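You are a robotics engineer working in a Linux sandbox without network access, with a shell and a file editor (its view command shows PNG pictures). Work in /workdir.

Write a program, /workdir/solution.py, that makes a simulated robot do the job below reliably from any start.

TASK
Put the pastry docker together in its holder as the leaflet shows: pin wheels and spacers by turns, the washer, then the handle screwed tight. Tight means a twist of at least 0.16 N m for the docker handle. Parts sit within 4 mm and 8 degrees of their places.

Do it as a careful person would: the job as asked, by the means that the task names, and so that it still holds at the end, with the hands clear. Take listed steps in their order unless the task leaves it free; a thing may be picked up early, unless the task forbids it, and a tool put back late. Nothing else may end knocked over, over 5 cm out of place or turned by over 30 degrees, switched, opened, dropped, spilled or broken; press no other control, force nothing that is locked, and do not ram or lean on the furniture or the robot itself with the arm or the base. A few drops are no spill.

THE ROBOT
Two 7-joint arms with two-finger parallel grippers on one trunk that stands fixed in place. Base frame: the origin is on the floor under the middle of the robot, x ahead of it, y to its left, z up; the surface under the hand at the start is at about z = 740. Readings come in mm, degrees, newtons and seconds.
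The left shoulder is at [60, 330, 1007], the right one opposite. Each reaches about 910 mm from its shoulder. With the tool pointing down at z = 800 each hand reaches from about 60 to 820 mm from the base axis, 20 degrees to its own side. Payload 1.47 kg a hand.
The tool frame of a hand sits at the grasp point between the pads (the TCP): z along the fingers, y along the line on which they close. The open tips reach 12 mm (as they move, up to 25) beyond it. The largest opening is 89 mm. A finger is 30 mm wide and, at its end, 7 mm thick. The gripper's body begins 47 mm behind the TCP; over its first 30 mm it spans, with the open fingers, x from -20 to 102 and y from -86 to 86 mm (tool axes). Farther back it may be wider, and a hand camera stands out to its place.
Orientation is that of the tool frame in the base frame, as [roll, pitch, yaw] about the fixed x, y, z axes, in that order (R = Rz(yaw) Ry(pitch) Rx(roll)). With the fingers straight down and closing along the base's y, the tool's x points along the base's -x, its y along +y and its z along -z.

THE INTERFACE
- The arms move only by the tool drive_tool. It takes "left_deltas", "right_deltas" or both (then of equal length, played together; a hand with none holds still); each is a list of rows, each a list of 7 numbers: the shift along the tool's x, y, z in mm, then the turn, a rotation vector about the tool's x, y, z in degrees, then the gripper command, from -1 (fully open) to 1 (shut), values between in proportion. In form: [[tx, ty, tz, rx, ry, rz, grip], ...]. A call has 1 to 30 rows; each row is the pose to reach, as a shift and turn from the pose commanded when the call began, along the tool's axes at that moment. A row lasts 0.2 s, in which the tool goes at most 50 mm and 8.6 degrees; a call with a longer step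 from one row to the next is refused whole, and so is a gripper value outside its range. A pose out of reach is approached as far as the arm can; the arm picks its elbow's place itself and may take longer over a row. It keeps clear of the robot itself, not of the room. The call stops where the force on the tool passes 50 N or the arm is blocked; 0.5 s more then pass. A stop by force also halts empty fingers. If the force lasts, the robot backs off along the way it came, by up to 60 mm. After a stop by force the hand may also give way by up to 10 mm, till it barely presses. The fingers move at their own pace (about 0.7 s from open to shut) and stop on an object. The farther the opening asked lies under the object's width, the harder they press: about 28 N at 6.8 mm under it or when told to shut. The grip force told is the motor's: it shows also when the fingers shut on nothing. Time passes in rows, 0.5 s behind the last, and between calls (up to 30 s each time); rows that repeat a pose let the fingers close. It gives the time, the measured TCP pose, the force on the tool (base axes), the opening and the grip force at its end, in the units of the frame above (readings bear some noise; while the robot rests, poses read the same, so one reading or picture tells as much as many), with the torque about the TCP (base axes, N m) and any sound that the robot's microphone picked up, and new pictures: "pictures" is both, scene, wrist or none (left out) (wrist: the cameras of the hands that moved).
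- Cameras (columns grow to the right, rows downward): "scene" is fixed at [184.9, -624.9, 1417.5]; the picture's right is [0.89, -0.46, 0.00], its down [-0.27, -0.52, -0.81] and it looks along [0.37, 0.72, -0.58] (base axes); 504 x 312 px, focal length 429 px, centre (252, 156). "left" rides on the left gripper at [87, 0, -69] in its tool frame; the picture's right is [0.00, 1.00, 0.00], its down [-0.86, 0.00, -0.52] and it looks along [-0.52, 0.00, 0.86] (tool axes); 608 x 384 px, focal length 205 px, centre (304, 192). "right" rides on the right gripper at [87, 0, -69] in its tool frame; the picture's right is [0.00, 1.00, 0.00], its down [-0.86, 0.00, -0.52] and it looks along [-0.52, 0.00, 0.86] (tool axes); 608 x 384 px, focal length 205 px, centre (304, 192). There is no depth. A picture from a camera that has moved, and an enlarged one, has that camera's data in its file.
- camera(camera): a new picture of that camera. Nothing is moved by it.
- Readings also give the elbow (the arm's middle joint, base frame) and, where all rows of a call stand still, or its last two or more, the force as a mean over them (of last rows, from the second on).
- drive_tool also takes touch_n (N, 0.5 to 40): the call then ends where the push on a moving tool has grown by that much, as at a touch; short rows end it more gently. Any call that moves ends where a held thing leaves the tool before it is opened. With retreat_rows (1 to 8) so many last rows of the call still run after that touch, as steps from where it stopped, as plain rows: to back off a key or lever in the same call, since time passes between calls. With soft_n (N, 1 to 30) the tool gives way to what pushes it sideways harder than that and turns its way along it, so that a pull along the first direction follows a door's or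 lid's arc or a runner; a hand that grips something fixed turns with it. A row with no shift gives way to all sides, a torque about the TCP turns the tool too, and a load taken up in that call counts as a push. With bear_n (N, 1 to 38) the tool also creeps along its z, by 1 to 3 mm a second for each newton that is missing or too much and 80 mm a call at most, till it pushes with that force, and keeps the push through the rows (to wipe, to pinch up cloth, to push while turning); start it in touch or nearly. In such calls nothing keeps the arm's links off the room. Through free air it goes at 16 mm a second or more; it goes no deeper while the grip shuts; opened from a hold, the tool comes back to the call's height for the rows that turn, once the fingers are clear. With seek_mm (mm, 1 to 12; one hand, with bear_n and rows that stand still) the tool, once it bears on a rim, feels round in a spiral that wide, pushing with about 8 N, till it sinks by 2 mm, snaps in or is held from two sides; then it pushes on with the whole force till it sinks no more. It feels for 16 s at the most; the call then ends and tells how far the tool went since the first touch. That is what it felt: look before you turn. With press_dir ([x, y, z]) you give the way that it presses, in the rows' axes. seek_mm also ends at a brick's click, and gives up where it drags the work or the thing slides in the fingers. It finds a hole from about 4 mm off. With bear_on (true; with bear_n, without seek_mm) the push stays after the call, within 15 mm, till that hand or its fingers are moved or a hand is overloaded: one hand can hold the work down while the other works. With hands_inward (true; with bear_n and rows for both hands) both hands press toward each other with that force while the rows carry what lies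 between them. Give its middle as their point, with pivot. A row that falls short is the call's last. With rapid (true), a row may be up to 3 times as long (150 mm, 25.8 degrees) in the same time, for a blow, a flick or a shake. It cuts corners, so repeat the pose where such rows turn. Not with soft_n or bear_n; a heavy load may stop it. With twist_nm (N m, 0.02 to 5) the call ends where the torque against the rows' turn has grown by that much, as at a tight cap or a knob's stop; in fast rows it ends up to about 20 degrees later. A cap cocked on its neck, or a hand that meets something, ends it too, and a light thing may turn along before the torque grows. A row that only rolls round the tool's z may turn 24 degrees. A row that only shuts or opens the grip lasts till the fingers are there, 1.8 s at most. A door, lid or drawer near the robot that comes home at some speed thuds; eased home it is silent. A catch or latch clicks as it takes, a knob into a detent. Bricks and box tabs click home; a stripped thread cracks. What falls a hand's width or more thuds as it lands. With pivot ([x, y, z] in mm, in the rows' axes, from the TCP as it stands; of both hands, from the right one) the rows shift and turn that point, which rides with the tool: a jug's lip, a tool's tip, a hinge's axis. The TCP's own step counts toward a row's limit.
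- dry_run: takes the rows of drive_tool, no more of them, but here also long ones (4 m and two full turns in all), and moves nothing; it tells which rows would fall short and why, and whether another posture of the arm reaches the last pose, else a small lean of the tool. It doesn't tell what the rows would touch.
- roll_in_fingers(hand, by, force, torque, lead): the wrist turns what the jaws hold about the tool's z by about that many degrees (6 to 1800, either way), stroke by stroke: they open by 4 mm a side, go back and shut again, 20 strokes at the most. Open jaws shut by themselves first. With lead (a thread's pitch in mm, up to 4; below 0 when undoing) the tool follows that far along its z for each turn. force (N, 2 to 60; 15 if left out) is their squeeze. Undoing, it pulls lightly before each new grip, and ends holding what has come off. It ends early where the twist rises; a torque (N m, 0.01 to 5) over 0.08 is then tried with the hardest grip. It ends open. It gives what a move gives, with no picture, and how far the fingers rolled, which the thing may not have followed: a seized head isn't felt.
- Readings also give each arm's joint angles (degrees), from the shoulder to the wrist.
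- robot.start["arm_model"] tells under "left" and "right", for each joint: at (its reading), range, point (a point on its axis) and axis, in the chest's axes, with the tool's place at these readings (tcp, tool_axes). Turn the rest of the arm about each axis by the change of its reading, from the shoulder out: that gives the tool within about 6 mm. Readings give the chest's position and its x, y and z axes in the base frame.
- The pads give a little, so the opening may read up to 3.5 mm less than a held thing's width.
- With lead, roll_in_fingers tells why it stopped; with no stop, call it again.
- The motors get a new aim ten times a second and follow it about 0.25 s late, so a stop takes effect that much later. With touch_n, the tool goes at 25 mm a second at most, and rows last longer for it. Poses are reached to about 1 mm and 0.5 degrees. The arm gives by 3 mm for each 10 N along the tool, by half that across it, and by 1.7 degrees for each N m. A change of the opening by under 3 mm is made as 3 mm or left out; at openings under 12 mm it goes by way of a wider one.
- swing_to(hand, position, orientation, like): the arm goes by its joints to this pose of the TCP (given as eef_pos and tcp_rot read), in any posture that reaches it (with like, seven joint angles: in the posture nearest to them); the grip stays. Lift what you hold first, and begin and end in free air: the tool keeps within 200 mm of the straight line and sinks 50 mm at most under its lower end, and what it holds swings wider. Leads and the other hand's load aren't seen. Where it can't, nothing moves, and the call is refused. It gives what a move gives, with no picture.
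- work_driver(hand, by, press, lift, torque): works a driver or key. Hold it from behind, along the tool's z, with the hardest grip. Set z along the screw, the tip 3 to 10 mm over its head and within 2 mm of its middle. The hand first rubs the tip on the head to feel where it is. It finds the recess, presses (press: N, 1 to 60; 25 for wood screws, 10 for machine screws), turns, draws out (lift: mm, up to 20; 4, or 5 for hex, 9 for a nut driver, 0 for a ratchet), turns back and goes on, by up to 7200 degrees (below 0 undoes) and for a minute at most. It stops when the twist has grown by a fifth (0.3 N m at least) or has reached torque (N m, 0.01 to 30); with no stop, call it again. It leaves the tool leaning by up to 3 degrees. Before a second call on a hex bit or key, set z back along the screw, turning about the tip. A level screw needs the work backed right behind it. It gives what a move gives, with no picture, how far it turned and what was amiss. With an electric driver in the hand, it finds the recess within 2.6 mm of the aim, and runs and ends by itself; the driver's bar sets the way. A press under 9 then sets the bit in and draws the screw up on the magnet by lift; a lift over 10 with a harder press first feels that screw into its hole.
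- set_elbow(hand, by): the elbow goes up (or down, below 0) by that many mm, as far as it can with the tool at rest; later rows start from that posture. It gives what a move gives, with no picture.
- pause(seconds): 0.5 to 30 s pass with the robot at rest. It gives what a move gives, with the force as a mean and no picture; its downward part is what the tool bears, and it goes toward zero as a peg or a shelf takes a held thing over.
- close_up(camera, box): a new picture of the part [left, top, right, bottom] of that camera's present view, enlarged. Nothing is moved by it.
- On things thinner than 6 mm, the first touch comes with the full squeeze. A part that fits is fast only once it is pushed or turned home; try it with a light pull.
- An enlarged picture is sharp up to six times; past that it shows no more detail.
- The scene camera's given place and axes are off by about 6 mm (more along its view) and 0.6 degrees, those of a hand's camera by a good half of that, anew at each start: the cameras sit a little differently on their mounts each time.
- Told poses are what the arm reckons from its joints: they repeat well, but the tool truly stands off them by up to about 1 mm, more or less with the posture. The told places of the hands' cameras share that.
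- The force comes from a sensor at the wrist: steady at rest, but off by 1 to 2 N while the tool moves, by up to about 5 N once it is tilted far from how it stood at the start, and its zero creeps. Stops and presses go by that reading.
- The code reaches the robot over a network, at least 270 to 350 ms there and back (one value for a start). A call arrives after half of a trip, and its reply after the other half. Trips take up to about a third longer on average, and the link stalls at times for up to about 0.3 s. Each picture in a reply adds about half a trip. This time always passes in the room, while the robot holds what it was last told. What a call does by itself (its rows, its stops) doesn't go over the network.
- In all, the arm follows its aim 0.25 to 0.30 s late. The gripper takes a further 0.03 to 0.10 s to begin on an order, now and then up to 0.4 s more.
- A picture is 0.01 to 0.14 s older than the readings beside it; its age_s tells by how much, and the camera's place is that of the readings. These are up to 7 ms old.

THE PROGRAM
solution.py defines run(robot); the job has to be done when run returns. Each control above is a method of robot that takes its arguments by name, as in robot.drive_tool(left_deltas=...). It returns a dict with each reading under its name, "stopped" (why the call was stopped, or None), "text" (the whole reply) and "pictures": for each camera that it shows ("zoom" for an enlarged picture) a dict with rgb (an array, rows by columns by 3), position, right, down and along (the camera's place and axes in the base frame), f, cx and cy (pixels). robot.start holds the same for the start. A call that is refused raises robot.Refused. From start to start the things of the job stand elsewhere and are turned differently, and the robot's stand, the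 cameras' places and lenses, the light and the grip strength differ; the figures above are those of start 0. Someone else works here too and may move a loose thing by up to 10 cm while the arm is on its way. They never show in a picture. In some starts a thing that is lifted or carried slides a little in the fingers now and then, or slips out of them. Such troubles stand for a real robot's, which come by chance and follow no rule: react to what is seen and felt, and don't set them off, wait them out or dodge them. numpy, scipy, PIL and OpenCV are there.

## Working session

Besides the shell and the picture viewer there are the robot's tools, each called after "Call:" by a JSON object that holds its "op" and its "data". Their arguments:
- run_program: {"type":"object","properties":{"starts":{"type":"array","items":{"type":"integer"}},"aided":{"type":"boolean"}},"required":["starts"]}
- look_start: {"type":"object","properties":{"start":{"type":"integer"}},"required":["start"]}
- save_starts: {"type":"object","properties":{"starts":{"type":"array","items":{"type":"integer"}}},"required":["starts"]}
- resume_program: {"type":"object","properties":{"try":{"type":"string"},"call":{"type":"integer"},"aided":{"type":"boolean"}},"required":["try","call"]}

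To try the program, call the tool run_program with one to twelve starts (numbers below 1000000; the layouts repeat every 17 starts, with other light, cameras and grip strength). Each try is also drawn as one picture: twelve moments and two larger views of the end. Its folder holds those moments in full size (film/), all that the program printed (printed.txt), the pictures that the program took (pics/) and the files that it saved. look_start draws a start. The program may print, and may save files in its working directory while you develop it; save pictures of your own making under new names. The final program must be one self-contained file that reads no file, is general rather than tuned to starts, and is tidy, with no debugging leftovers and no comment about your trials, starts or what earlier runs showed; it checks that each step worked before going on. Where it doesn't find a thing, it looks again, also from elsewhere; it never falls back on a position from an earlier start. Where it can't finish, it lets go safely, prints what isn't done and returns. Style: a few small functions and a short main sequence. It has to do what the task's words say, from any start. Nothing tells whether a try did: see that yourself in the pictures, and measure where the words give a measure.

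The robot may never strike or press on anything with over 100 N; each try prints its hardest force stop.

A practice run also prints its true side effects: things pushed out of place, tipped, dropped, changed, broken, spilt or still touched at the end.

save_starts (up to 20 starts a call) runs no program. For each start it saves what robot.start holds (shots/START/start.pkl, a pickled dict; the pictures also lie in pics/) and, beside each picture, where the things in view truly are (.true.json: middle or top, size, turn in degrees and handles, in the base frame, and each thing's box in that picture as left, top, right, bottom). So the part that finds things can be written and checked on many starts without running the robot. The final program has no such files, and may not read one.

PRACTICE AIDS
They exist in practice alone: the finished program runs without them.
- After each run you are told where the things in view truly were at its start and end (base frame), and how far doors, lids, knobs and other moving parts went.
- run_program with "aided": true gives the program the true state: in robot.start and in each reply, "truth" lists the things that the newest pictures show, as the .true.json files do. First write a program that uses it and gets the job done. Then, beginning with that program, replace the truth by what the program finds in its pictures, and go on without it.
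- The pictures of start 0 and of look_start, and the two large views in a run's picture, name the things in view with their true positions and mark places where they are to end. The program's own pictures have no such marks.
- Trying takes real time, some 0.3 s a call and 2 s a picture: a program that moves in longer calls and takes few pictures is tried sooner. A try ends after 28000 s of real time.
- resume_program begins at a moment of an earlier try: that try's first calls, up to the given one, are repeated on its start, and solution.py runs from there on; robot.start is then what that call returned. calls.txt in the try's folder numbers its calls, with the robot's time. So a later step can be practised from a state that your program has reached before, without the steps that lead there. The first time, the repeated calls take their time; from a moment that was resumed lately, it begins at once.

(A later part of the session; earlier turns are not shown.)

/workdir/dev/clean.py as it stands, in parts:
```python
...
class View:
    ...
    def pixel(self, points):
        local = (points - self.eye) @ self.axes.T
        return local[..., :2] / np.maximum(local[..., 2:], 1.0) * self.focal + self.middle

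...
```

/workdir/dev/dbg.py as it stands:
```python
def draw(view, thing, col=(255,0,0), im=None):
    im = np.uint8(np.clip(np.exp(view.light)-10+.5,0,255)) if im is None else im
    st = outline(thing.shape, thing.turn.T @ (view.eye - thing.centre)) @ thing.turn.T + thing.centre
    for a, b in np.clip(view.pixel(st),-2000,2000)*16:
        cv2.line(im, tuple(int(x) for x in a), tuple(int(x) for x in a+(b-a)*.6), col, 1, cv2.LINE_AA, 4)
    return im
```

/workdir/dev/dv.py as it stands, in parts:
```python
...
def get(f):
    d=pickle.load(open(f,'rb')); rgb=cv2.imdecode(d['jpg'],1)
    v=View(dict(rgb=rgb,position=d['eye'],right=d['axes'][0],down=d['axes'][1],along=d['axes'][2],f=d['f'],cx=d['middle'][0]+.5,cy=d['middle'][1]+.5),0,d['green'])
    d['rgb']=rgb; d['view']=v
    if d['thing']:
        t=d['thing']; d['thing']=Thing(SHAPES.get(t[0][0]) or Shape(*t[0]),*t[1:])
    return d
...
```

```bash
cd /workdir; cat dev/p3_job.py
```

```text
# ---------------------------------------------------------------- the bench

class Stuck(Exception):
    """A step that could not be done."""


class Bench:
    """The hands, and what is known of the board, the axle and the rings on it."""

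    def __init__(self, robot):
        self.robot = robot
        self.hands = [Hand(robot, side) for side in ("left", "right")]
        self.corners, self.tip, self.stack = None, None, []

    def lookout(self, hand, ahead=0, outward=190, height=1000):
        return hand.travel(np.r_[self.tip[0] + ahead, self.tip[1], height] + outward * hand.out, hand.square)

    def sight_axle(self, hand, doubt=2.0):
        """Renews the place of the axle's tip; True if the hand's camera shows it."""
        shape = axle_shape(self.stack)
        view = hand.close_up([self.tip, self.tip - shape.length * UP], 22 + 2 * doubt)
        tip, _, match = fit(lambda eye: outline(shape, eye), [view], self.tip, np.eye(3), np.diag([doubt, doubt, 0]), [0.3, 0.3, 0])
        seen = match > shape.least and np.linalg.norm(tip - self.tip) < 4 * doubt
        self.tip = tip if seen else self.tip
        return seen

    def docker(self):
        """Points round the holder, the stack and the axle, with some room to spare."""
        heights = np.arange(BOARD_TOP, AXLE_TOP + 5, 6)
        radii = np.select([heights < BOARD_TOP + 48, heights < stack_top(self.stack) + 3], [46, 34], 12)
        return polar(radii[:, None], np.arange(0, 360, 15), heights[:, None]).reshape(-1, 3) + self.tip * [1, 1, 0]

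    def leaflet(self):
        """Points on the slope behind the board where the leaflet may stand."""
        rise, across = np.meshgrid(np.arange(0, 260, 8), np.arange(-450, 450, 12))
        return np.dstack([self.corners[:, 0].max() + 20 + 0.45 * rise, self.tip[1] + across, TABLE_TOP + rise]).reshape(-1, 3)

    def seat(self, shape):
        """Where the middle of the next part belongs."""
        return np.r_[self.tip[:2], AXLE_TOP + 25 if shape is HANDLE else stack_top(self.stack) + shape.length / 2]

    def floor(self, point):
        return BOARD_TOP if inside(self.corners, point) > -20 else TABLE_TOP


def find_board(bench):
    """Finds the board; the axle stands in its middle."""
    views = [View(bench.robot.camera(camera="scene")["pictures"]["scene"])]
    for ahead in (0, 120, -80):
        for hand in bench.hands:
            hand.travel(hand.home + [ahead, 0, 0], hand.square)
            views.append(hand.look())
        corners = board_corners(views)
        if corners is not None:
            bench.corners, bench.tip = corners, np.r_[corners.mean(0), AXLE_TOP]
            return
    raise Stuck("the board was not found")


def find_axle(bench):
    if not any(bench.lookout(hand, ahead) and bench.sight_axle(hand, doubt)
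               for ahead, doubt in ((0, 7), (-60, 14), (40, 25)) for hand in bench.hands):
        raise Stuck("the axle was not found")


def survey(bench):
    """Brings the arms out, finds the board and the axle, and gets to know the hands' cameras."""
    for hand in bench.hands:
        hand.unfold()
    find_board(bench)
    for hand in bench.hands:
        for ahead in (0, -70, 50):
            bench.lookout(hand, ahead)
            if hand.calibrate():
                break
        view = hand.look()
        hand.green = np.median(view.hue()[view.colour("board") > 0], 0)
    find_axle(bench)


def candidates(bench, hand, view, shape, centre, reach):
    """The sightings on the hand's side of the axle that can be neither the docker nor the leaflet's print."""
    return [point for point in sightings(view, shape, centre, reach) if (point - bench.tip) @ hand.out > -15
            and np.hypot(*(point - bench.tip)[:2]) > 40 and point[0] < bench.corners[:, 0].max() + 55]


def search(bench, shape):
    """Yields (hand, part, points of its neighbours), looking first on the board and then all round."""
    for number, post in enumerate([(0, 190), (0, 190), (-110, 130), (-40, 350, 1030), (60, 250, 1050), (-220, 260, 1030)]):
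        for hand in list(bench.hands):
            bench.lookout(hand, *post)
            view = hand.look()
            points = [point for point in candidates(bench, hand, view, shape, bench.tip, 520)
                      if inside(bench.corners, point) > (-300 if number else -25)]
            for point in points[:6]:
                near = hand.close_up(point, shape.length / 2 + shape.radius + 16)
                thing = recognise(near, shape, point)
                if thing:
                    yield hand, thing, np.r_[neighbours(bench, hand, view, thing), pegs(near, thing)]


def neighbours(bench, hand, view, thing):
    """Points on the other parts that a view shows round a thing."""
    others = []
    for shape in (WHEEL, SPACER, WASHER, HANDLE):
        for point in candidates(bench, hand, view, shape, thing.centre, 170 if shape is HANDLE else 110):
            if shape is HANDLE and thing.shape is not HANDLE:
                others.append(recognise(hand.close_up(point, 65), shape, point))
            elif shape is not HANDLE and np.linalg.norm(point - thing.centre) > thing.shape.radius + shape.radius - 8:
                others.append(Thing(shape, point, np.eye(3), 0))
    return np.concatenate([np.zeros((0, 3))] + [surface(other) for other in others if other])


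# ---------------------------------------------------------------- picking up and setting down

def grasp_pose(bench, thing, heading, tilt, offset):
    """The tool's pose that has the fingertips down beside a thing, offset from its middle toward the camera."""
    axis, gap, lying = thing.turn[:, 2], opening(thing.shape), lean(thing) > 45
    if lying:
        heading += wrap(2 * (azimuth(axis) - heading)) / 2
    turn = pointing(heading, tilt)
    towards = axis * np.sign(axis @ turn[:, 0]) if lying else polar(1, heading)
    middle, floor = thing.centre + offset * towards, bench.floor(thing.centre)
    lowest = max(middle[2] - 11.5, floor + 2) if middle[2] > floor + 6.5 else floor - 2
    depth = (middle[2] - lowest - 15 * abs(turn[2, 0])) / -turn[2, 2]
    return middle + (depth - fingertip(gap)) * turn[:, 2], turn


def plan_grasp(bench, hand, thing, around, misses):
    """The best (heading, tilt, offset) at which to take a thing, away from poses that failed, or None if there is none."""
    axis, lying = thing.turn[:, 2], lean(thing) > 45
    if lying:
        choices = [(azimuth(axis) + way, tilt, offset) for way in (0, 180) for tilt in (0, -25, -50) for offset in range(-20, 21, 4)
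                   if abs(offset) < 0.35 * thing.shape.length + 1]
    else:
        choices = [(heading, tilt, offset) for heading in range(0, 360, 15) for tilt in ((0, 8, 16) if thing.shape.pins else (0,))
                   for offset in ((0,) if thing.shape is HANDLE else (0, -6, 6))]
    docker, leaflet = bench.docker(), bench.leaflet()

    def cost(choice):
        heading, tilt, offset = choice
        place, turn = grasp_pose(bench, thing, *choice)
        above = place - 58 * turn[:, 2]
        strain = max(hand.strain(place, turn) + hand.strain(above, turn))
        midway = (above + hand.overhead(above, turn)) / 2
        if strain > 1 or min(clearance(docker, point, turn, thing.shape) for point in (place, midway)) < 0:
            return np.inf
        crowding = max(0, 5 - clearance(around, place, turn, thing.shape)) + max(0, -clearance(leaflet, place, turn, thing.shape)) / 5
        crowding += sum(5 * np.exp(-np.sum((place - missed) ** 2) / 220 - np.sum((turn - way) ** 2) / 0.7) for missed, way in misses)
        if lying:
            if tilt == -50 and thing.shape is HANDLE and axis @ turn[:, 0] > 0:
                return np.inf
            return crowding + 2 * strain + abs(offset) / 8 + (0 if tilt == -50 else 4 + abs(tilt) / 50)
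        strain += max(hand.strain(bench.tip + 42 * UP - 0.55 * thing.shape.radius * hand.out, pointing(azimuth(hand.out), tilt)))
        skew = max(0, abs(between(turn[:, 1], axis) - 90) - 3)
        return crowding + 2 * strain + skew / 3 + abs(offset) / 5 + tilt / 16 + abs(wrap(heading - azimuth(hand.out))) / 60

    best = min(choices, key=cost)
    return best if cost(best) < np.inf else None


def pick(bench, hand, thing, choice):
    """Takes a thing up, after a second look from just above it; True if the hand holds it."""
    place, turn = grasp_pose(bench, thing, *choice)
    hand.spread(opening(thing.shape))
    if not hand.travel(place - 58 * turn[:, 2], turn):
        return False
    seen = locate(hand.close_up(surface(thing), 18), thing)
    if not believable(seen) or np.linalg.norm(seen.centre - thing.centre) > 16 or between(seen.turn[:, 2], thing.turn[:, 2]) > 25:
        return False
    place, turn = grasp_pose(bench, seen, *choice)
    hand.go(place - 40 * turn[:, 2], turn, step=15, touch_n=8)
    if not hand.stopped:
        hand.go(place, turn, step=4, touch_n=5)
    if np.linalg.norm(hand.place - place) < 6 and hand.take(seen):
        hand.go(hand.place + 25 * UP, step=8)
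        if hand.holds():
            return True
    hand.open(opening(thing.shape))
    hand.go(place - 58 * turn[:, 2], step=15)
    return False


def fetch(bench, shape):
    """Finds and picks up a part of that shape; gives the hand that holds it."""
    misses = []
    for _ in range(8):
        for finder, thing, around in search(bench, shape):
            hands = sorted(bench.hands, key=lambda hand: hand is not finder)
            plans = ((hand, plan_grasp(bench, hand, thing, around, misses)) for hand in hands)
            hand, choice = next((plan for plan in plans if plan[1]), (None, None))
            if hand:
                break
        else:
            raise Stuck(f"no {shape.name} was found within reach")
        bench.hands.sort(key=lambda other: other is hand)
        idle = bench.hands[0]
        if np.hypot(*(idle.place - thing.centre)[:2]) < 280 or shape is HANDLE:
            idle.travel(idle.home, idle.square)
        if pick(bench, hand, thing, choice):
            return hand
        misses.append(grasp_pose(bench, thing, *choice))
        hand.spread()
        bench.lookout(hand)
    raise Stuck(f"the {shape.name} could not be picked up")


def bare_spot(bench, hand):
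    """The place on the hand's half of the board that has the most room for a part and the fingers."""
    liked = bench.tip + 210 * hand.out - [20, 0, 0]
    grid = level_grid(liked, 130, BOARD_TOP + 4)
    hand.travel(np.r_[liked[:2], TRAVEL_HEIGHT] - 70 * hand.out, hand.square)
    rough = roughness(hand.close_up(grid[::260, ::260].reshape(-1, 3), 0), grid)
    away = np.abs(grid - liked)[..., :2]
    cost = cv2.blur(cv2.dilate(rough, np.ones((85, 65))), (13, 13)) + np.linalg.norm(away, axis=2) / 1500
    cost[(away > [75, 30]).any(2)] = np.inf
    return np.r_[grid.reshape(-1, 3)[np.argmin(cost), :2], BOARD_TOP]


def set_down(bench, hand):
    """Stands the held part on the board if its hold allows that, or else lays it down with its top end outward."""
    spot = bare_spot(bench, hand)
    if hand.inspect():
        shape, axis = hand.held.shape, hand.held.turn[:, 2]
        if hand.skew() < (50 if shape is HANDLE else 20):
            place, turn = hand.carrying(spot + shape.length / 2 * UP)
        else:
            place, turn = hand.carrying(spot + shape.radius * UP, hand.out, pointing(azimuth(hand.out * axis[0])))
        if hand.travel(place + 22 * UP, turn) and hand.inspect():
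            place, turn = hand.carrying(hand.carried().centre, turn @ axis, turn)
            hand.go(place, turn)
            hand.go(place - 32 * UP, turn, step=2.5, touch_n=3)
    hand.open(55)
    hand.go(hand.place - 60 * hand.turn[:, 2], step=15)
    hand.spread()


# ---------------------------------------------------------------- the assembly

def put_on(bench, hand):
    """Lowers the held part onto the axle as far as it goes; True if the tip is in its bore."""
    shape = hand.held.shape
    limit = 7 if shape is HANDLE else 48
    for attempt in range(4):
        beside = bench.tip + (shape.length / 2 + 19) * UP - 0.55 * shape.radius * hand.out
        if hand.skew() > limit or not hand.travel(*hand.carrying(beside)) and hand.stopped:
            return False
        if not hand.inspect() or hand.skew() > limit:
            return False
        if not bench.sight_axle(hand) and not bench.sight_axle(hand, 5):
            find_board(bench)
            find_axle(bench)
            continue
        place, turn = hand.carrying(bench.tip + shape.length / 2 * UP)
        hand.go(place + 6 * UP, turn)
        hand.go(place + 3 * UP, turn)
        lowest = np.r_[place[:2], AXLE_TOP - 38]
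        hand.go(lowest, turn, step=1.5 if shape is HANDLE else 4, touch_n=6)
        if attempt and hand.holds() and hand.place[2] > place[2] - 3.5:
            hand.drive([[0] * 6] * 5, bear_n=8, seek_mm=5, press_dir=(-UP @ hand.turn).tolist())
            hand.go(np.r_[hand.place[:2], lowest[2]], step=2, touch_n=6)
        if not hand.holds():
            return False
        if hand.place[2] < place[2] - 3.5:
            return True
        hand.go(hand.place + 12 * UP)
    return False


def on_axle(bench, hand, shape):
    """A part of that shape as it sits on top of the stack, or None if there is none."""
    seat = Thing(shape, bench.seat(shape), np.eye(3), 0)
    hand.spread()
    bench.lookout(hand, 0, 70 + shape.length, TRAVEL_HEIGHT + shape.length / 2)
    view = hand.close_up(surface(seat), 16)
    pose = fit(lambda eye: outline(shape, eye), [view], seat.centre, seat.turn, np.diag([1.2, 1.2, 2.5]), [1.5, 1.5, 8 * bool(shape.pins)])
    thing = Thing(shape, *pose)
    return thing if believable(thing) and np.linalg.norm(thing.centre - seat.centre) < 9 else None


def seated(bench, thing):
    return thing and abs(thing.centre[2] - bench.seat(thing.shape)[2]) < 3.5 and lean(thing) < 7


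def tamp(bench, hand):
    """Runs the fingertips down the axle, to push down a ring that has caught on it."""
    hand.spread(17)
    if hand.travel(bench.tip + 36 * UP, hand.square):
        hand.go(bench.tip - 38 * UP, step=3, touch_n=10)


def mount_ring(bench, shape):
    for _ in range(5):
        hand = fetch(bench, shape)
        threaded = put_on(bench, hand)
        if hand.holds() and not threaded:
            set_down(bench, hand)
        else:
            hand.open(opening(shape))
        ring = on_axle(bench, hand, shape)
        if (threaded or ring) and not seated(bench, ring):
            tamp(bench, hand)
            ring = on_axle(bench, hand, shape)
        bench.lookout(hand)
        if seated(bench, ring):
            bench.stack.append(shape)
            return
        if ring:
            break
    raise Stuck(f"the {shape.name} could not be seated on the axle")


def screw(bench, hand):
    """Turns the handle on until the twist rises; True if it did."""
    for _ in range(5):
        hand.held = None
        hand.read(bench.robot.roll_in_fingers(hand=hand.side, by=1800, force=15, torque=TIGHT_NM, lead=THREAD_PITCH))
        if hand.stopped:
            break
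    tight = "twist" in (hand.stopped or "")
    hand.open(89)
    hand.go(np.r_[hand.place[:2], AXLE_TOP + 72], hand.square, step=10)
    return tight


def retake(bench, hand, handle):
    """Takes hold of the handle as it stands on the axle and turns it back, to start its thread afresh."""
    hand.travel(handle.centre + 50 * UP, hand.square)
    if not hand.go(handle.centre + 16 * UP, step=4, touch_n=5):
        return False
    hand.read(bench.robot.roll_in_fingers(hand=hand.side, by=-200, force=15, torque=2 * TIGHT_NM, lead=-THREAD_PITCH))
    return True


def mount_handle(bench):
    hand, handle = None, None
    for _ in range(10):
        if handle:
            threaded = retake(bench, hand, handle)
        else:
            hand = fetch(bench, HANDLE)
            threaded = hand.inspect() and put_on(bench, hand)
        if hand.holds() and not threaded:
            set_down(bench, hand)
            continue
        tight = threaded and screw(bench, hand)
        handle = on_axle(bench, hand, HANDLE)
        if tight and seated(bench, handle):
            return
    raise Stuck("the handle could not be screwed tight on the axle")


def withdraw(bench):
    """Sets down whatever is still held and takes both hands away."""
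    for hand in bench.hands:
        if hand.holds():
            set_down(bench, hand)
        hand.spread()
        hand.travel(hand.home, hand.square)


def run(robot):
    bench = Bench(robot)
    try:
        survey(bench)
        for shape in RINGS:
            mount_ring(bench, shape)
        mount_handle(bench)
        print("The pastry docker is put together and its handle is tight.")
    except (Stuck, robot.Refused) as trouble:
        missing = [shape.name for shape in RINGS[len(bench.stack):]] + ["handle"]
        print(f"Not finished: {trouble}. Still to be fitted: {', '.join(missing)}.")
    withdraw(bench)
```

```bash
cd /workdir; cat dev/tail.py; cat dev/mk.sh; cat dev/odd.sh; cat dev/ed.py; cat dev/t11.py; ls runs
```

```text
# ================================================================ development logging (not in the final program)
import pickle as _pk, time as _tm, traceback as _tb, os as _os
from PIL import Image as _Im
_LOG = dict(truth=None, t=0, n=0, calls=0, all={})
_NAMES = {"pin wheel": "pin wheel", "spacer": "spacer", "washer": "brass washer", "handle": "docker handle", "axle": "docker axle"}
np.set_printoptions(precision=1, suppress=True, linewidth=200)


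def _say(*a):
    with open("log.txt", "a") as _f:
        print("[%d %.0fs]" % (_LOG["calls"], _LOG["t"]), *a, file=_f)


class _Spy:
    def __init__(self, robot):
        self._r, self.start, self.Refused = robot, robot.start, robot.Refused

    def __getattr__(self, name):
        def call(**kw):
            try:
                r = getattr(self._r, name)(**kw)
            except self._r.Refused as e:
                _say("REFUSED", name, e)
                raise
            _LOG["calls"] += 1
            _LOG["t"] = r.get("time", _LOG["t"])
            if r.get("truth") is not None and r.get("pictures"):
                _LOG["truth"] = r["truth"]
            if r.get("pictures"):
                _LOG["pic"] = list(r["pictures"].values())[0]
            extra = [l for l in r["text"].split("\n") if l and not l.startswith(("left_", "right_", "chest", "time", "left joints", "right joints"))]
            if name in ("drive_tool", "roll_in_fingers", "swing_to") and extra:
                side = kw.get("hand") or ("left" if "left_deltas" in kw else "right")
                _say("   ", name, side, r[side + "_eef_pos"], "gap", r[side + "_finger_gap"], [e[:110] for e in extra])
            return r
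        return call


def _err(thing):
    T = [t for t in _LOG["truth"] or [] if t["name"] == _NAMES[thing.shape.name]]
    if not T:
        return ""
    t = min(T, key=lambda t: np.linalg.norm(thing.centre - t["centre"]))
    return "err %s truetilt %s" % (thing.centre - t["centre"], t["tilt"])


def _show(thing):
    if thing is None:
        return "None"
    a = thing.turn[:, 2]
    return "%s %s tilt %.1f az %.0f match %.2f %s" % (thing.shape.name, thing.centre, between(a, UP), azimuth(a), thing.match, _err(thing))


def _keep(tag, view, thing, **more):
    _LOG["n"] += 1
    im = np.uint8(np.clip(np.exp(view.light) - 10 + .5, 0, 255))
    _os.makedirs("dbg", exist_ok=True)
    name = "dbg/%03d_%s" % (_LOG["calls"], tag)
    _pk.dump(dict(jpg=cv2.imencode(".png", im)[1], eye=view.eye, axes=view.axes, f=view.focal, middle=view.middle, green=view.green, truth=_LOG["truth"],
                  thing=None if thing is None else (tuple(thing.shape), thing.centre, thing.turn, thing.match), **more), open(name + ".pkl", "wb"))


_close_up, _look = Hand.close_up, Hand.look
def _cu(self, *a):
    _LOG["view"] = _close_up(self, *a)
    return _LOG["view"]
def _lk(self):
    v = _look(self)
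    _keep("look_" + self.side, v, None)
    return v
Hand.close_up, Hand.look = _cu, _lk


def _wrap(owner, name, after):
    inner = getattr(owner, name) if owner else globals()[name]
    def outer(*a, **k):
        r = inner(*a, **k)
        after(r, *a)
        return r
    setattr(owner, name, outer) if owner else globals().__setitem__(name, outer)


_go = Hand.go
def _g(self, place, turn=None, *a, **k):
    r = _go(self, place, turn, *a, **k)
    if not r and not self.stopped:
        _say("    SHORT", self.side, place, self.place, "turn off", None if turn is None else round(np.degrees(Rotation.from_matrix(self.turn.T @ turn).magnitude()), 1))
    return r
Hand.go = _g
_wrap(None, "recognise", lambda r, v, sh, p: (_say("  recognise", sh.name, p, "->", _show(r)), _keep("rec", v, r, point=p, shape=sh.name)))
_wrap(None, "plan_grasp", lambda r, b, h, *a: _say("  plan", h.side, r))
_wrap(None, "pick", lambda r, b, h, t, c: _say("  pick", r, "gap", h.gap))
_wrap(Hand, "take", lambda r, h, t: (_say("  take", r, h.place, "gap", h.gap, _show(t)), _keep("pre", _LOG["view"], t)))
_wrap(Hand, "calibrate", lambda r, h: _say("  calibrate", h.side, r, h.mount))
_wrap(Hand, "inspect", lambda r, h: (_say("  inspect", r, "gap", h.gap, _show(h.carried()) if r else "", h.held.centre if r else ""), r and _keep("held", _LOG["view"], h.carried())))
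_fit = fit
def fit(*a):
    _LOG["fit"] = _fit(*a)
    return _LOG["fit"]
_wrap(Bench, "sight_axle", lambda r, b, h, *a: (_say("  axle", r, _show(Thing(axle_shape(b.stack), *_LOG["fit"]))), _keep("axle", _LOG["view"], Thing(axle_shape(b.stack), *_LOG["fit"]))))
_wrap(None, "put_on", lambda r, b, h: _say("  put_on", r, h.place))
_wrap(None, "on_axle", lambda r, b, h, sh: (_say("  on_axle", r is not None, _show(Thing(sh, *_LOG["fit"]))), _keep("seat", _LOG["view"], Thing(sh, *_LOG["fit"]), level=len(b.stack), tip=b.tip)))
_wrap(None, "bare_spot", lambda r, b, h: (_say("  spot", r - b.tip), _keep("spot", _LOG["view"], None, spot=r, tip=b.tip)))
_wrap(None, "set_down", lambda r, b, h: _say("  set_down", h.place))
_wrap(None, "find_board", lambda r, b: _say("  board", b.tip))
_wrap(None, "pegs", lambda r, v, t: len(r) and _say("  pegs", len(r), r.mean(0)))
_wrap(None, "tamp", lambda r, b, h: _say("  TAMP", h.place))
_wrap(None, "mount_ring", lambda r, b, sh: _say("RING", len(b.stack), sh.name, "cpu %.0f" % _tm.process_time()))
_wrap(None, "retake", lambda r, b, h, t: _say("  RETAKE", r))
_wrap(None, "screw", lambda r, b, h: _say("  screw", r))
_run = run


def run(robot):
    try:
        _run(_Spy(robot))
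    except Exception:
        print(_tb.format_exc())
#!/bin/sh
cd /workdir
cat dev/p1_vision.py dev/p2_hand.py dev/p3_job.py > dev/clean.py
if [ "$1" = clean ]; then cp dev/clean.py solution.py; else cat dev/clean.py dev/tail.py $1 > solution.py; fi
python -c "import ast;ast.parse(open('solution.py').read())" && wc -l solution.py
#!/bin/sh
# lists the unusual events in the logs of a run
for d in /workdir/runs/$1_start*; do echo "== $(basename $d) $(tail -n 1 $d/printed.txt | cut -c1-60) regrasps $(grep -c set_down $d/log.txt)"
grep -E "pick False|take False|inspect False|axle False|put_on False.* 9[0-9][0-9]|screw False|match 0.00|SHORT|TAMP|RETAKE|REFUSED|sound|left the|out of reach|plan.*None|blocked|passed" $d/log.txt | cut -c1-${2:-170} | head -${3:-8}
[ $(grep -c "  board" $d/log.txt) -gt 1 ] && echo "  board found again"; done; true
P1,P2,P3,TAIL='/workdir/dev/p1_vision.py','/workdir/dev/p2_hand.py','/workdir/dev/p3_job.py','/workdir/dev/tail.py'
def sub(path, old, new, n=1):
    s=open(path).read()
    assert s.count(old)==n,(path,old,s.count(old))
    open(path,'w').write(s.replace(old,new))
import sys,time,json,glob,pickle; sys.path.insert(0,'dev')
from clean import *
np.set_printoptions(precision=1,suppress=True,linewidth=220)
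class R: pass
SH={'pin wheel':WHEEL,'spacer':SPACER,'brass washer':WASHER,'docker handle':HANDLE}
for s in range(17):
    r=R(); r.start=pickle.load(open(f'shots/{s}/start.pkl','rb'))
    T={}
    for f in glob.glob(f'shots/{s}/pics/*.true.json'):
        for t in json.load(open(f))['things']: T[t['name'],tuple(t['centre'])]=t
    T=list(T.values()); b=Bench(r)
    ax=np.array([t for t in T if t['name']=='brass washer'][0]['centre'])+[-65,110,0]; b.tip=np.r_[ax[:2],932.]
    b.corners=np.float32(b.tip[:2]+[[-140,-280],[140,-280],[140,280],[-140,280]])
    P=[]
    for t in T:
        if t['name'] in SH:
            a=polar(np.sin(np.radians(t['tilt'])),t['yaw']-90,np.cos(np.radians(t['tilt'])))
            if t['name']=='docker handle' and t['tilt']>45:
                own=b.tip[:2]+[75,-210]
                if s in (2,3,5,6,9,15): a[:2]*=-1
            P.append(Thing(SH[t['name']],np.array(t['centre']),aligning(UP,a),1))
    out=[]; t0=time.time()
    for sh in RINGS+[HANDLE]:
        c=[p for p in P if p.shape is sh]
        if not c: out.append('missing'); continue
        th=c[0]; P=[p for p in P if p is not th]
        around=np.concatenate([np.zeros((0,3))]+[surface(p) for p in P])
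        h=b.hands[0] if sh is WHEEL else b.hands[1]
        ch=plan_grasp(b,h,th,around,[])
        if ch:
            pl,tu=grasp_pose(b,th,*ch); out.append('%s%s c%.0f'%(sh.name[:2],tuple(int(x) for x in ch),clearance(around,pl,tu,sh))+(' leaf %.0f at %s'%(clearance(b.leaflet(),pl,tu,sh),th.centre-b.tip) if sh is HANDLE else ''))
        else: out.append('NONE')
        if sh is not HANDLE: b.stack.append(sh)
    print(s,ax[:2],'%.1fs'%(time.time()-t0),' '.join(out).replace(', ',','))
002_start1
003_start0
004_start0
005_start0
006_start0
007_start0
008_start0
008_start12
008_start15
008_start2
008_start3
008_start5
008_start6
008_start9
009_start17
009_start19
009_start20
009_start22
009_start23
009_start24
009_start29
009_start32
010_start35
010_start38
010_start40
010_start41
010_start42
010_start43
010_start44
010_start45
010_start47
010_start48
010_start49
010_start50
011_start35
012_start51
012_start53
012_start54
012_start56
012_start60
012_start63
012_start65
012_start67
012_start75
012_start78
012_start83
012_start89
```

```bash
cd /workdir; ls runs/012_start67 runs/012_start67/film | head -40; tail -n 60 runs/012_start67/log.txt | cut -c1-220; cat shots/0/pics/*scene*.true.json | head -c 3000
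```

```text
runs/012_start67:
calls.txt
dbg
film
film.png
log.txt
pics
printed.txt
solution.py

runs/012_start67/film:
00_0s.png
01_18s.png
02_43s.png
03_69s.png
04_99s.png
05_123s.png
06_161s.png
07_200s.png
08_248s.png
09_312s.png
10_387s.png
11_464s.png
[194 320s]   plan right (270, 0, 0)
[200 334s]   take True [ 575.8 -195.7  781.7] gap 23.9 spacer [ 575.2 -195.4  764.7] tilt 1.0 az -104 match 0.75 err [ 0.2 -0.4  0.7] truetilt 0
[201 336s]   pick True gap 23.9
[204 340s]   inspect True gap 23.9 spacer [590.  -12.4 956.2] tilt 0.3 az -156 match 0.79 err [-0.   0.6 -0.8] truetilt 1 [-1.2  0.1 18. ]
[205 340s]   axle True axle [590.1 -20.1 932. ] tilt 0.5 az -156 match 0.51 err [ 0.1 -0.1 88. ] truetilt 0
[208 347s]     drive_tool right [590.8, -20.3, 921.8] gap 23.9 ['stopped in row 12 (right hand): the force on the tool changed by as much as was asked; the commanded pose now ']
[208 347s]   put_on True [590.8 -20.3 921.8]
[212 351s]   on_axle True spacer [590.8 -20.3 901.7] tilt 0.8 az -81 match 0.58 err [ 0.8 -0.3  0.7] truetilt 0
[213 354s] RING 8 spacer cpu 56
[216 355s]   recognise pin wheel [561.1  37.9 766. ] -> pin wheel [560.7  35.2 762.1] tilt 0.0 az 0 match 0.46 err [0.7 1.2 2.1] truetilt 0
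[216 355s]   pegs 29 [613.8  10.6 766. ]
[216 355s]   plan left None
[216 355s]   plan right None
[221 360s]   recognise pin wheel [561.1  37.9 766. ] -> pin wheel [560.6  35.3 762.2] tilt 0.0 az 0 match 0.48 err [0.6 1.3 2.2] truetilt 0
[221 360s]   pegs 26 [613.8  10.5 766. ]
[221 360s]   plan left None
[221 360s]   plan right None
[226 366s]   recognise pin wheel [559.1  35.9 766. ] -> pin wheel [559.6  34.5 762.3] tilt 0.0 az 0 match 0.51 err [-0.4  0.5  2.3] truetilt 0
[226 366s]   plan left None
[226 366s]   plan right None
[231 375s]   recognise pin wheel [560.1  38.9 766. ] -> pin wheel [560.3  34.  760.8] tilt 0.7 az 109 match 0.43 err [0.3 0.  0.8] truetilt 0
[231 375s]   pegs 69 [601.4  44.8 766. ]
[231 375s]   plan left None
[231 375s]   plan right None
[236 382s]   recognise pin wheel [562.1  37.9 766. ] -> pin wheel [560.8  35.4 762.1] tilt 0.0 az 0 match 0.48 err [0.8 1.4 2.1] truetilt 0
[236 382s]   plan left None
[236 382s]   plan right None
[241 390s]   recognise pin wheel [558.1  37.9 766. ] -> pin wheel [559.4  35.4 762.7] tilt 0.4 az 141 match 0.47 err [-0.6  1.4  2.7] truetilt 0
[241 390s]   pegs 4 [587.3  89.3 766. ]
[241 390s]   plan left (120, 16, 6)
[246 405s]     drive_tool left [554.9, 43.7, 777.4] gap 68.8 ['stopped in row 10 (left hand): the force on the tool changed by as much as was asked; the commanded pose now l']
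[247 406s]   take True [554.2  43.6 780.4] gap 55.7 pin wheel [559.1  34.6 760.7] tilt 0.4 az 141 match 0.42 err [-0.9  0.6  0.7] truetilt 0
[248 409s]   pick True gap 55.7
[249 411s]     drive_tool left [553.9, 43.8, 974.9] gap 14.0 ['heard: thud', 'stopped in row 5 (left hand): the held thing left the tool; the commanded pose is now the measured one']
[249 411s]   put_on False [553.9  43.8 974.9]
[252 414s]   on_axle False pin wheel [590.7 -14.  905.1] tilt 8.6 az 172 match 0.13 err [ 0.7  6.  14.1] truetilt 0
[258 420s]   recognise pin wheel [564.1  37.9 766. ] -> pin wheel [563.8  35.8 761.9] tilt 0.0 az 0 match 0.50 err [-0.2  1.8  1.9] truetilt 0
[258 420s]   pegs 30 [614.   10.3 766. ]
[258 420s]   plan left None
[258 420s]   plan right None
[263 426s]   recognise pin wheel [564.1  37.9 766. ] -> pin wheel [563.6  36.1 762.2] tilt 0.0 az -116 match 0.48 err [-0.4  2.1  2.2] truetilt 0
[263 426s]   pegs 31 [613.8  10.5 766. ]
[263 426s]   plan left None
[263 426s]   plan right None
[268 433s]   recognise pin wheel [562.1  36.9 766. ] -> pin wheel [563.2  35.3 762.2] tilt 0.0 az -92 match 0.50 err [-0.8  1.3  2.2] truetilt 0
[268 433s]   pegs 13 [611.5   9.4 766. ]
[268 433s]   plan left None
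[268 433s]   plan right None
[273 442s]   recognise pin wheel [563.1  40.9 766. ] -> pin wheel [563.7  37.  762.5] tilt 0.0 az 0 match 0.43 err [-0.3  3.   2.5] truetilt 0
[273 442s]   pegs 63 [595.   64.1 766. ]
[273 442s]   plan left None
[273 442s]   plan right None
[278 449s]   recognise pin wheel [565.1  38.9 766. ] -> pin wheel [564.1  35.9 762. ] tilt 0.0 az -55 match 0.47 err [0.1 1.9 2. ] truetilt 0
[278 449s]   pegs 35 [615.8  10.4 766. ]
[278 449s]   plan left None
[278 449s]   plan right None
[283 458s]   recognise pin wheel [561.1  37.9 766. ] -> pin wheel [562.3  35.8 762.8] tilt 0.5 az 123 match 0.48 err [-1.7  1.8  2.8] truetilt 0
[283 458s]   pegs 11 [584.8  89.3 766. ]
[283 458s]   plan left None
[283 458s]   plan right None
{"time_s": 0.0, "things": [{"name": "pin wheel", "centre": [675.0, 195.0, 767.0], "size": [57.0, 57.0, 10.0], "yaw": -90.0, "tilt": 0, "foot_top_z": [762.0, 772.0], "box": [257, 140, 279, 153]}, {"name": "spacer", "centre": [505.0, -130.0, 764.0], "size": [24.0, 24.0, 10.0], "yaw": -90.0, "tilt": 0, "foot_top_z": [759.0, 769.0], "box": [267, 246, 280, 258]}, {"name": "pin wheel", "centre": [675.0, 95.0, 767.0], "size": [57.0, 57.0, 10.0], "yaw": -83.0, "tilt": 0, "foot_top_z": [762.0, 772.0], "box": [276, 159, 299, 174]}, {"name": "spacer", "centre": [505.0, -195.0, 764.0], "size": [24.0, 24.0, 10.0], "yaw": -90.0, "tilt": 0, "foot_top_z": [759.0, 769.0], "box": [284, 269, 297, 282]}, {"name": "pin wheel", "centre": [585.0, 195.0, 767.0], "size": [57.0, 57.0, 10.0], "yaw": -76.0, "tilt": 0, "foot_top_z": [762.0, 772.0], "box": [227, 149, 249, 162]}, {"name": "spacer", "centre": [575.0, -130.0, 764.0], "size": [24.0, 24.0, 10.0], "yaw": -90.0, "tilt": 0, "foot_top_z": [759.0, 769.0], "box": [297, 234, 309, 246]}, {"name": "pin wheel",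 "centre": [585.0, 95.0, 767.0], "size": [57.0, 57.0, 10.0], "yaw": -69.0, "tilt": 0, "foot_top_z": [762.0, 772.0], "box": [244, 169, 268, 184]}, {"name": "spacer", "centre": [575.0, -195.0, 764.0], "size": [24.0, 24.0, 10.0], "yaw": -90.0, "tilt": 0, "foot_top_z": [759.0, 769.0], "box": [315, 256, 328, 268]}, {"name": "pin wheel", "centre": [502.0, 145.0, 767.0], "size": [57.0, 57.0, 10.0], "yaw": -62.0, "tilt": 0, "foot_top_z": [762.0, 772.0], "box": [204, 167, 228, 182]}, {"name": "brass washer", "centre": [655.0, -130.0, 764.0], "size": [30.0, 30.0, 2.0], "yaw": -90.0, "tilt": 0, "foot_top_z": [763.0, 765.0], "box": [327, 222, 342, 233]}, {"name": "docker handle", "centre": [626.0, -240.0, 768.0], "size": [29.0, 29.0, 73.0], "yaw": 120.0, "tilt": 89, "foot_top_z": [748.0, 788.0], "box": [343, 252, 369, 286]}, {"name": "docker axle", "centre": [590.0, -20.0, 844.0], "size": [26.0, 26.0, 177.0], "yaw": -90.0, "tilt": 0, "foot_top_z": [755.0, 932.0], "box": [277, 143, 289, 198]}, {"name": "green prep board", "centre": [590.0, -20.0, 770.0], "size": [560.0, 280.0, 60.0], "yaw": -90.0, "tilt": 0, "foot_top_z": [740.0, 800.0], "box": [181, 134, 417, 312]}]}
```

View /workdir/runs/012_start67/film.png

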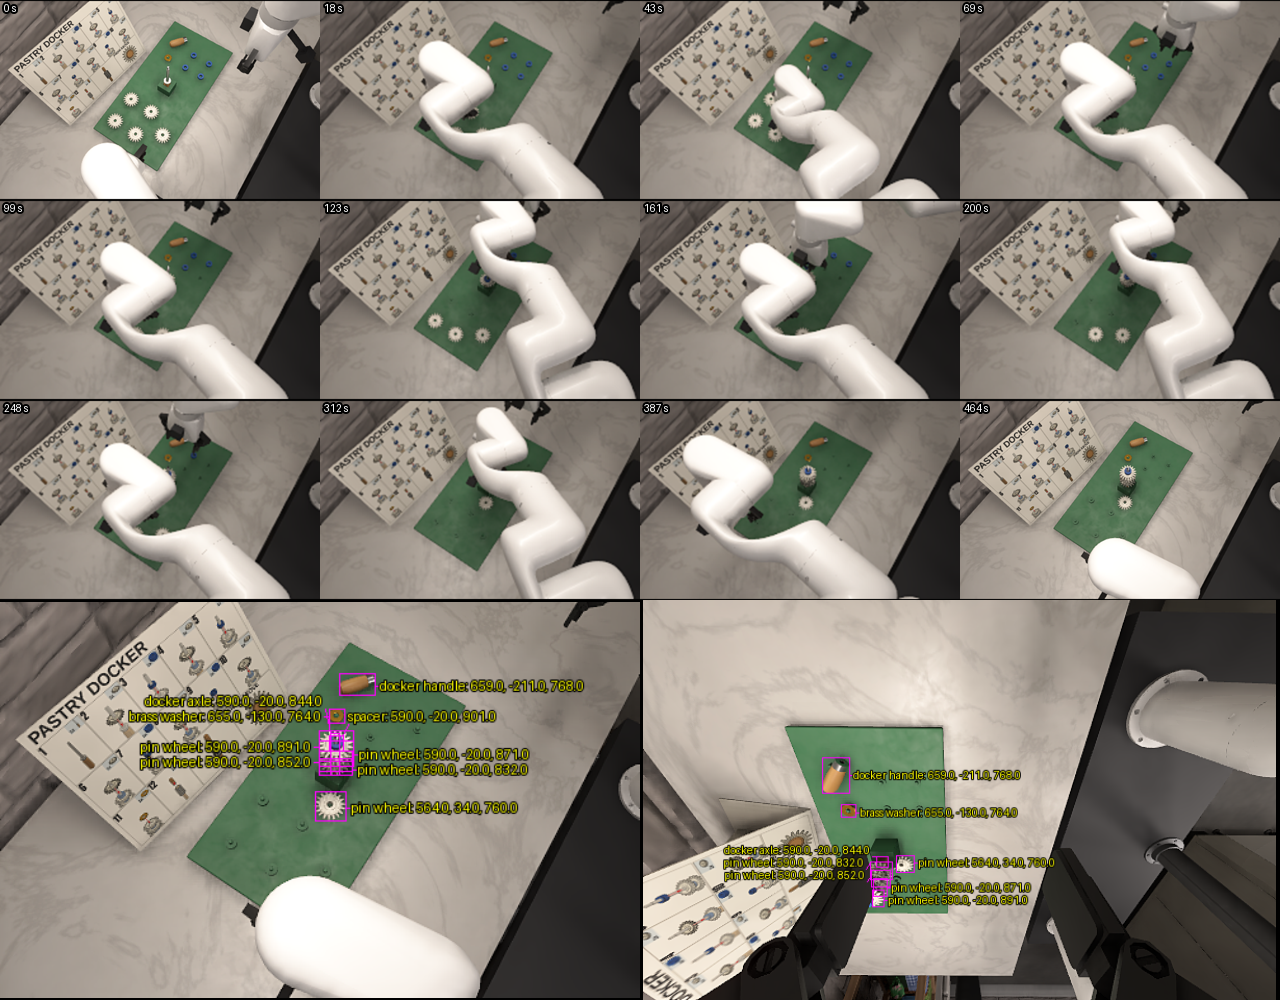

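```bash
cd /workdir; ls runs/012_start67/dbg | tail -n 50; cat dev/dv.py; grep -n "thud" runs/*/log.txt | cut -c1-220
```

```text
170_look_left.pkl
171_rec.pkl
177_pre.pkl
181_held.pkl
182_axle.pkl
189_seat.pkl
192_look_right.pkl
193_rec.pkl
194_rec.pkl
200_pre.pkl
204_held.pkl
205_axle.pkl
212_seat.pkl
215_look_left.pkl
216_rec.pkl
218_look_right.pkl
220_look_left.pkl
221_rec.pkl
223_look_right.pkl
225_look_left.pkl
226_rec.pkl
228_look_right.pkl
230_look_left.pkl
231_rec.pkl
233_look_right.pkl
235_look_left.pkl
236_rec.pkl
238_look_right.pkl
240_look_left.pkl
241_rec.pkl
247_pre.pkl
252_seat.pkl
255_look_right.pkl
257_look_left.pkl
258_rec.pkl
260_look_right.pkl
262_look_left.pkl
263_rec.pkl
265_look_right.pkl
267_look_left.pkl
268_rec.pkl
270_look_right.pkl
272_look_left.pkl
273_rec.pkl
275_look_right.pkl
277_look_left.pkl
278_rec.pkl
280_look_right.pkl
282_look_left.pkl
283_rec.pkl
import sys,pickle,glob,time; sys.path.insert(0,'/workdir/dev')
from ld import sheet
from clean import *
exec(open('/workdir/dev/dbg.py').read())
np.set_printoptions(precision=1,suppress=True,linewidth=220)
SHAPES={s.name:s for s in (WHEEL,SPACER,WASHER,HANDLE)}
def get(f):
    d=pickle.load(open(f,'rb')); rgb=cv2.imdecode(d['jpg'],1)
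    v=View(dict(rgb=rgb,position=d['eye'],right=d['axes'][0],down=d['axes'][1],along=d['axes'][2],f=d['f'],cx=d['middle'][0]+.5,cy=d['middle'][1]+.5),0,d['green'])
    d['rgb']=rgb; d['view']=v
    if d['thing']:
        t=d['thing']; d['thing']=Thing(SHAPES.get(t[0][0]) or Shape(*t[0]),*t[1:])
    return d
def pic(f):
    d=get(f); return draw(d['view'],d['thing']) if d['thing'] else d['rgb']
if __name__=='__main__':
    F=sys.argv[2:]; c=int(sys.argv[1])
    sheet([pic(f) for f in F],'/workdir/v/m.png',c,(1824//c,1152//c) if c>2 else (608,384),[f.split('runs/')[-1].replace('/dbg','').replace('.pkl','') for f in F])
runs/012_start67/log.txt:67:[162 272s]     drive_tool left [571.9, -0.5, 967.8] gap 0.0 ['heard: thud', 'stopped in row 5 (left hand): the held thing left the tool; the commanded pose is now the measured one']
runs/012_start67/log.txt:116:[249 411s]     drive_tool left [553.9, 43.8, 974.9] gap 14.0 ['heard: thud', 'stopped in row 5 (left hand): the held thing left the tool; the commanded pose is now the measured one']
```

```bash
cd /workdir; cat > dev/t20.py <<'E'
import sys; sys.path.insert(0,'dev')
from dv import *
ims=[]
for f in ['runs/012_start67/dbg/215_look_left.pkl','runs/012_start67/dbg/216_rec.pkl','runs/012_start67/dbg/247_pre.pkl','runs/012_start67/dbg/226_rec.pkl']:
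    d=get(f); v=d['view']; im=d['rgb'].copy()
    im=cv2.resize(im,None,fx=1.5,fy=1.5)
    for h,col in ((25,(255,0,0)),):
        for z in (755,800):
            c=np.array([[590+a*h,-20+b*h,z] for a,b in ((1,1),(1,-1),(-1,-1),(-1,1))],float)
            cv2.polylines(im,[np.int32((v.pixel(c)+.5)*1.5)],True,col,1)
    ims.append(im)
from PIL import Image
W=max(i.shape[1] for i in ims);H=max(i.shape[0] for i in ims)
S=np.zeros((2*H,2*W,3),np.uint8)
for k,i in enumerate(ims): S[k//2*H:k//2*H+i.shape[0],k%2*W:k%2*W+i.shape[1]]=i
Image.fromarray(S).save('v/m.png')
E
python dev/t20.py; sed -n 55,75p runs/012_start67/log.txt | cut -c1-200; cat runs/012_start67/printed.txt
```

```text
[137 229s]   take True [ 505.3 -195.4  781.9] gap 23.9 spacer [ 504.9 -195.4  764.8] tilt 0.0 az 0 match 0.75 err [-0.1 -0.4  0.8] truetilt 0
[138 231s]   pick True gap 23.9
[141 235s]   inspect True gap 23.9 spacer [589.9 -13.1 955.3] tilt 0.2 az -153 match 0.81 err [-0.1 -0.1  0.3] truetilt 1 [-0.1  0.9 18.3]
[142 235s]   axle True axle [590.2 -20.2 932. ] tilt 0.2 az -17 match 0.58 err [ 0.2 -0.2 88. ] truetilt 0
[145 244s]     drive_tool right [591.0, -20.8, 901.7] gap 23.9 ['stopped in row 17 (right hand): the force on the tool changed by as much as was asked; the commanded pose now ']
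[145 244s]   put_on True [591.  -20.8 901.7]
[149 248s]   on_axle True spacer [590.7 -19.7 882.2] tilt 0.4 az -55 match 0.53 err [0.7 0.3 0.2] truetilt 0
[150 251s] RING 6 spacer cpu 39
[153 252s]   recognise pin wheel [501.2 143.8 766. ] -> pin wheel [502.6 145.5 768.4] tilt 0.2 az 85 match 0.49 err [0.6 0.5 1.4] truetilt 0
[153 252s]   plan left (90, 0, 0)
[159 267s]   take True [501.9 145.4 777.1] gap 56.8 pin wheel [501.5 145.6 767.9] tilt 0.4 az 141 match 0.53 err [-0.5  0.6  0.9] truetilt 0
[160 268s]   pick True gap 56.8
[162 272s]     drive_tool left [571.9, -0.5, 967.8] gap 0.0 ['heard: thud', 'stopped in row 5 (left hand): the held thing left the tool; the commanded pose is now the measured one']
[162 272s]   put_on False [571.9  -0.5 967.8]
[165 275s]   on_axle False pin wheel [589.7 -15.1 885.5] tilt 6.9 az 163 match 0.14 err [-0.3  4.9 13.5] truetilt 0
[171 281s]   recognise pin wheel [585.2 194.8 766. ] -> pin wheel [585.1 195.2 768.8] tilt 0.5 az 105 match 0.54 err [0.1 0.2 1.8] truetilt 0
[171 281s]   plan left (90, 0, 0)
[177 296s]   take True [585.  195.3 777.3] gap 54.7 pin wheel [584.8 195.7 767.7] tilt 0.5 az 105 match 0.51 err [-0.2  0.7  0.7] truetilt 0
[178 298s]   pick True gap 54.7
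[181 302s]   inspect True gap 54.7 pin wheel [590.2 -35.7 955.4] tilt 0.2 az 178 match 0.40 err [-0.8  0.3  0.4] truetilt 1 [-0.3 -1.6 10.7]
[182 302s]   axle True axle [589.4 -19.6 932. ] tilt 0.1 az 89 match 0.63 err [-0.6  0.4 88. ] truetilt 0
Not finished: no pin wheel was found within reach. Still to be fitted: pin wheel, washer, handle.
```

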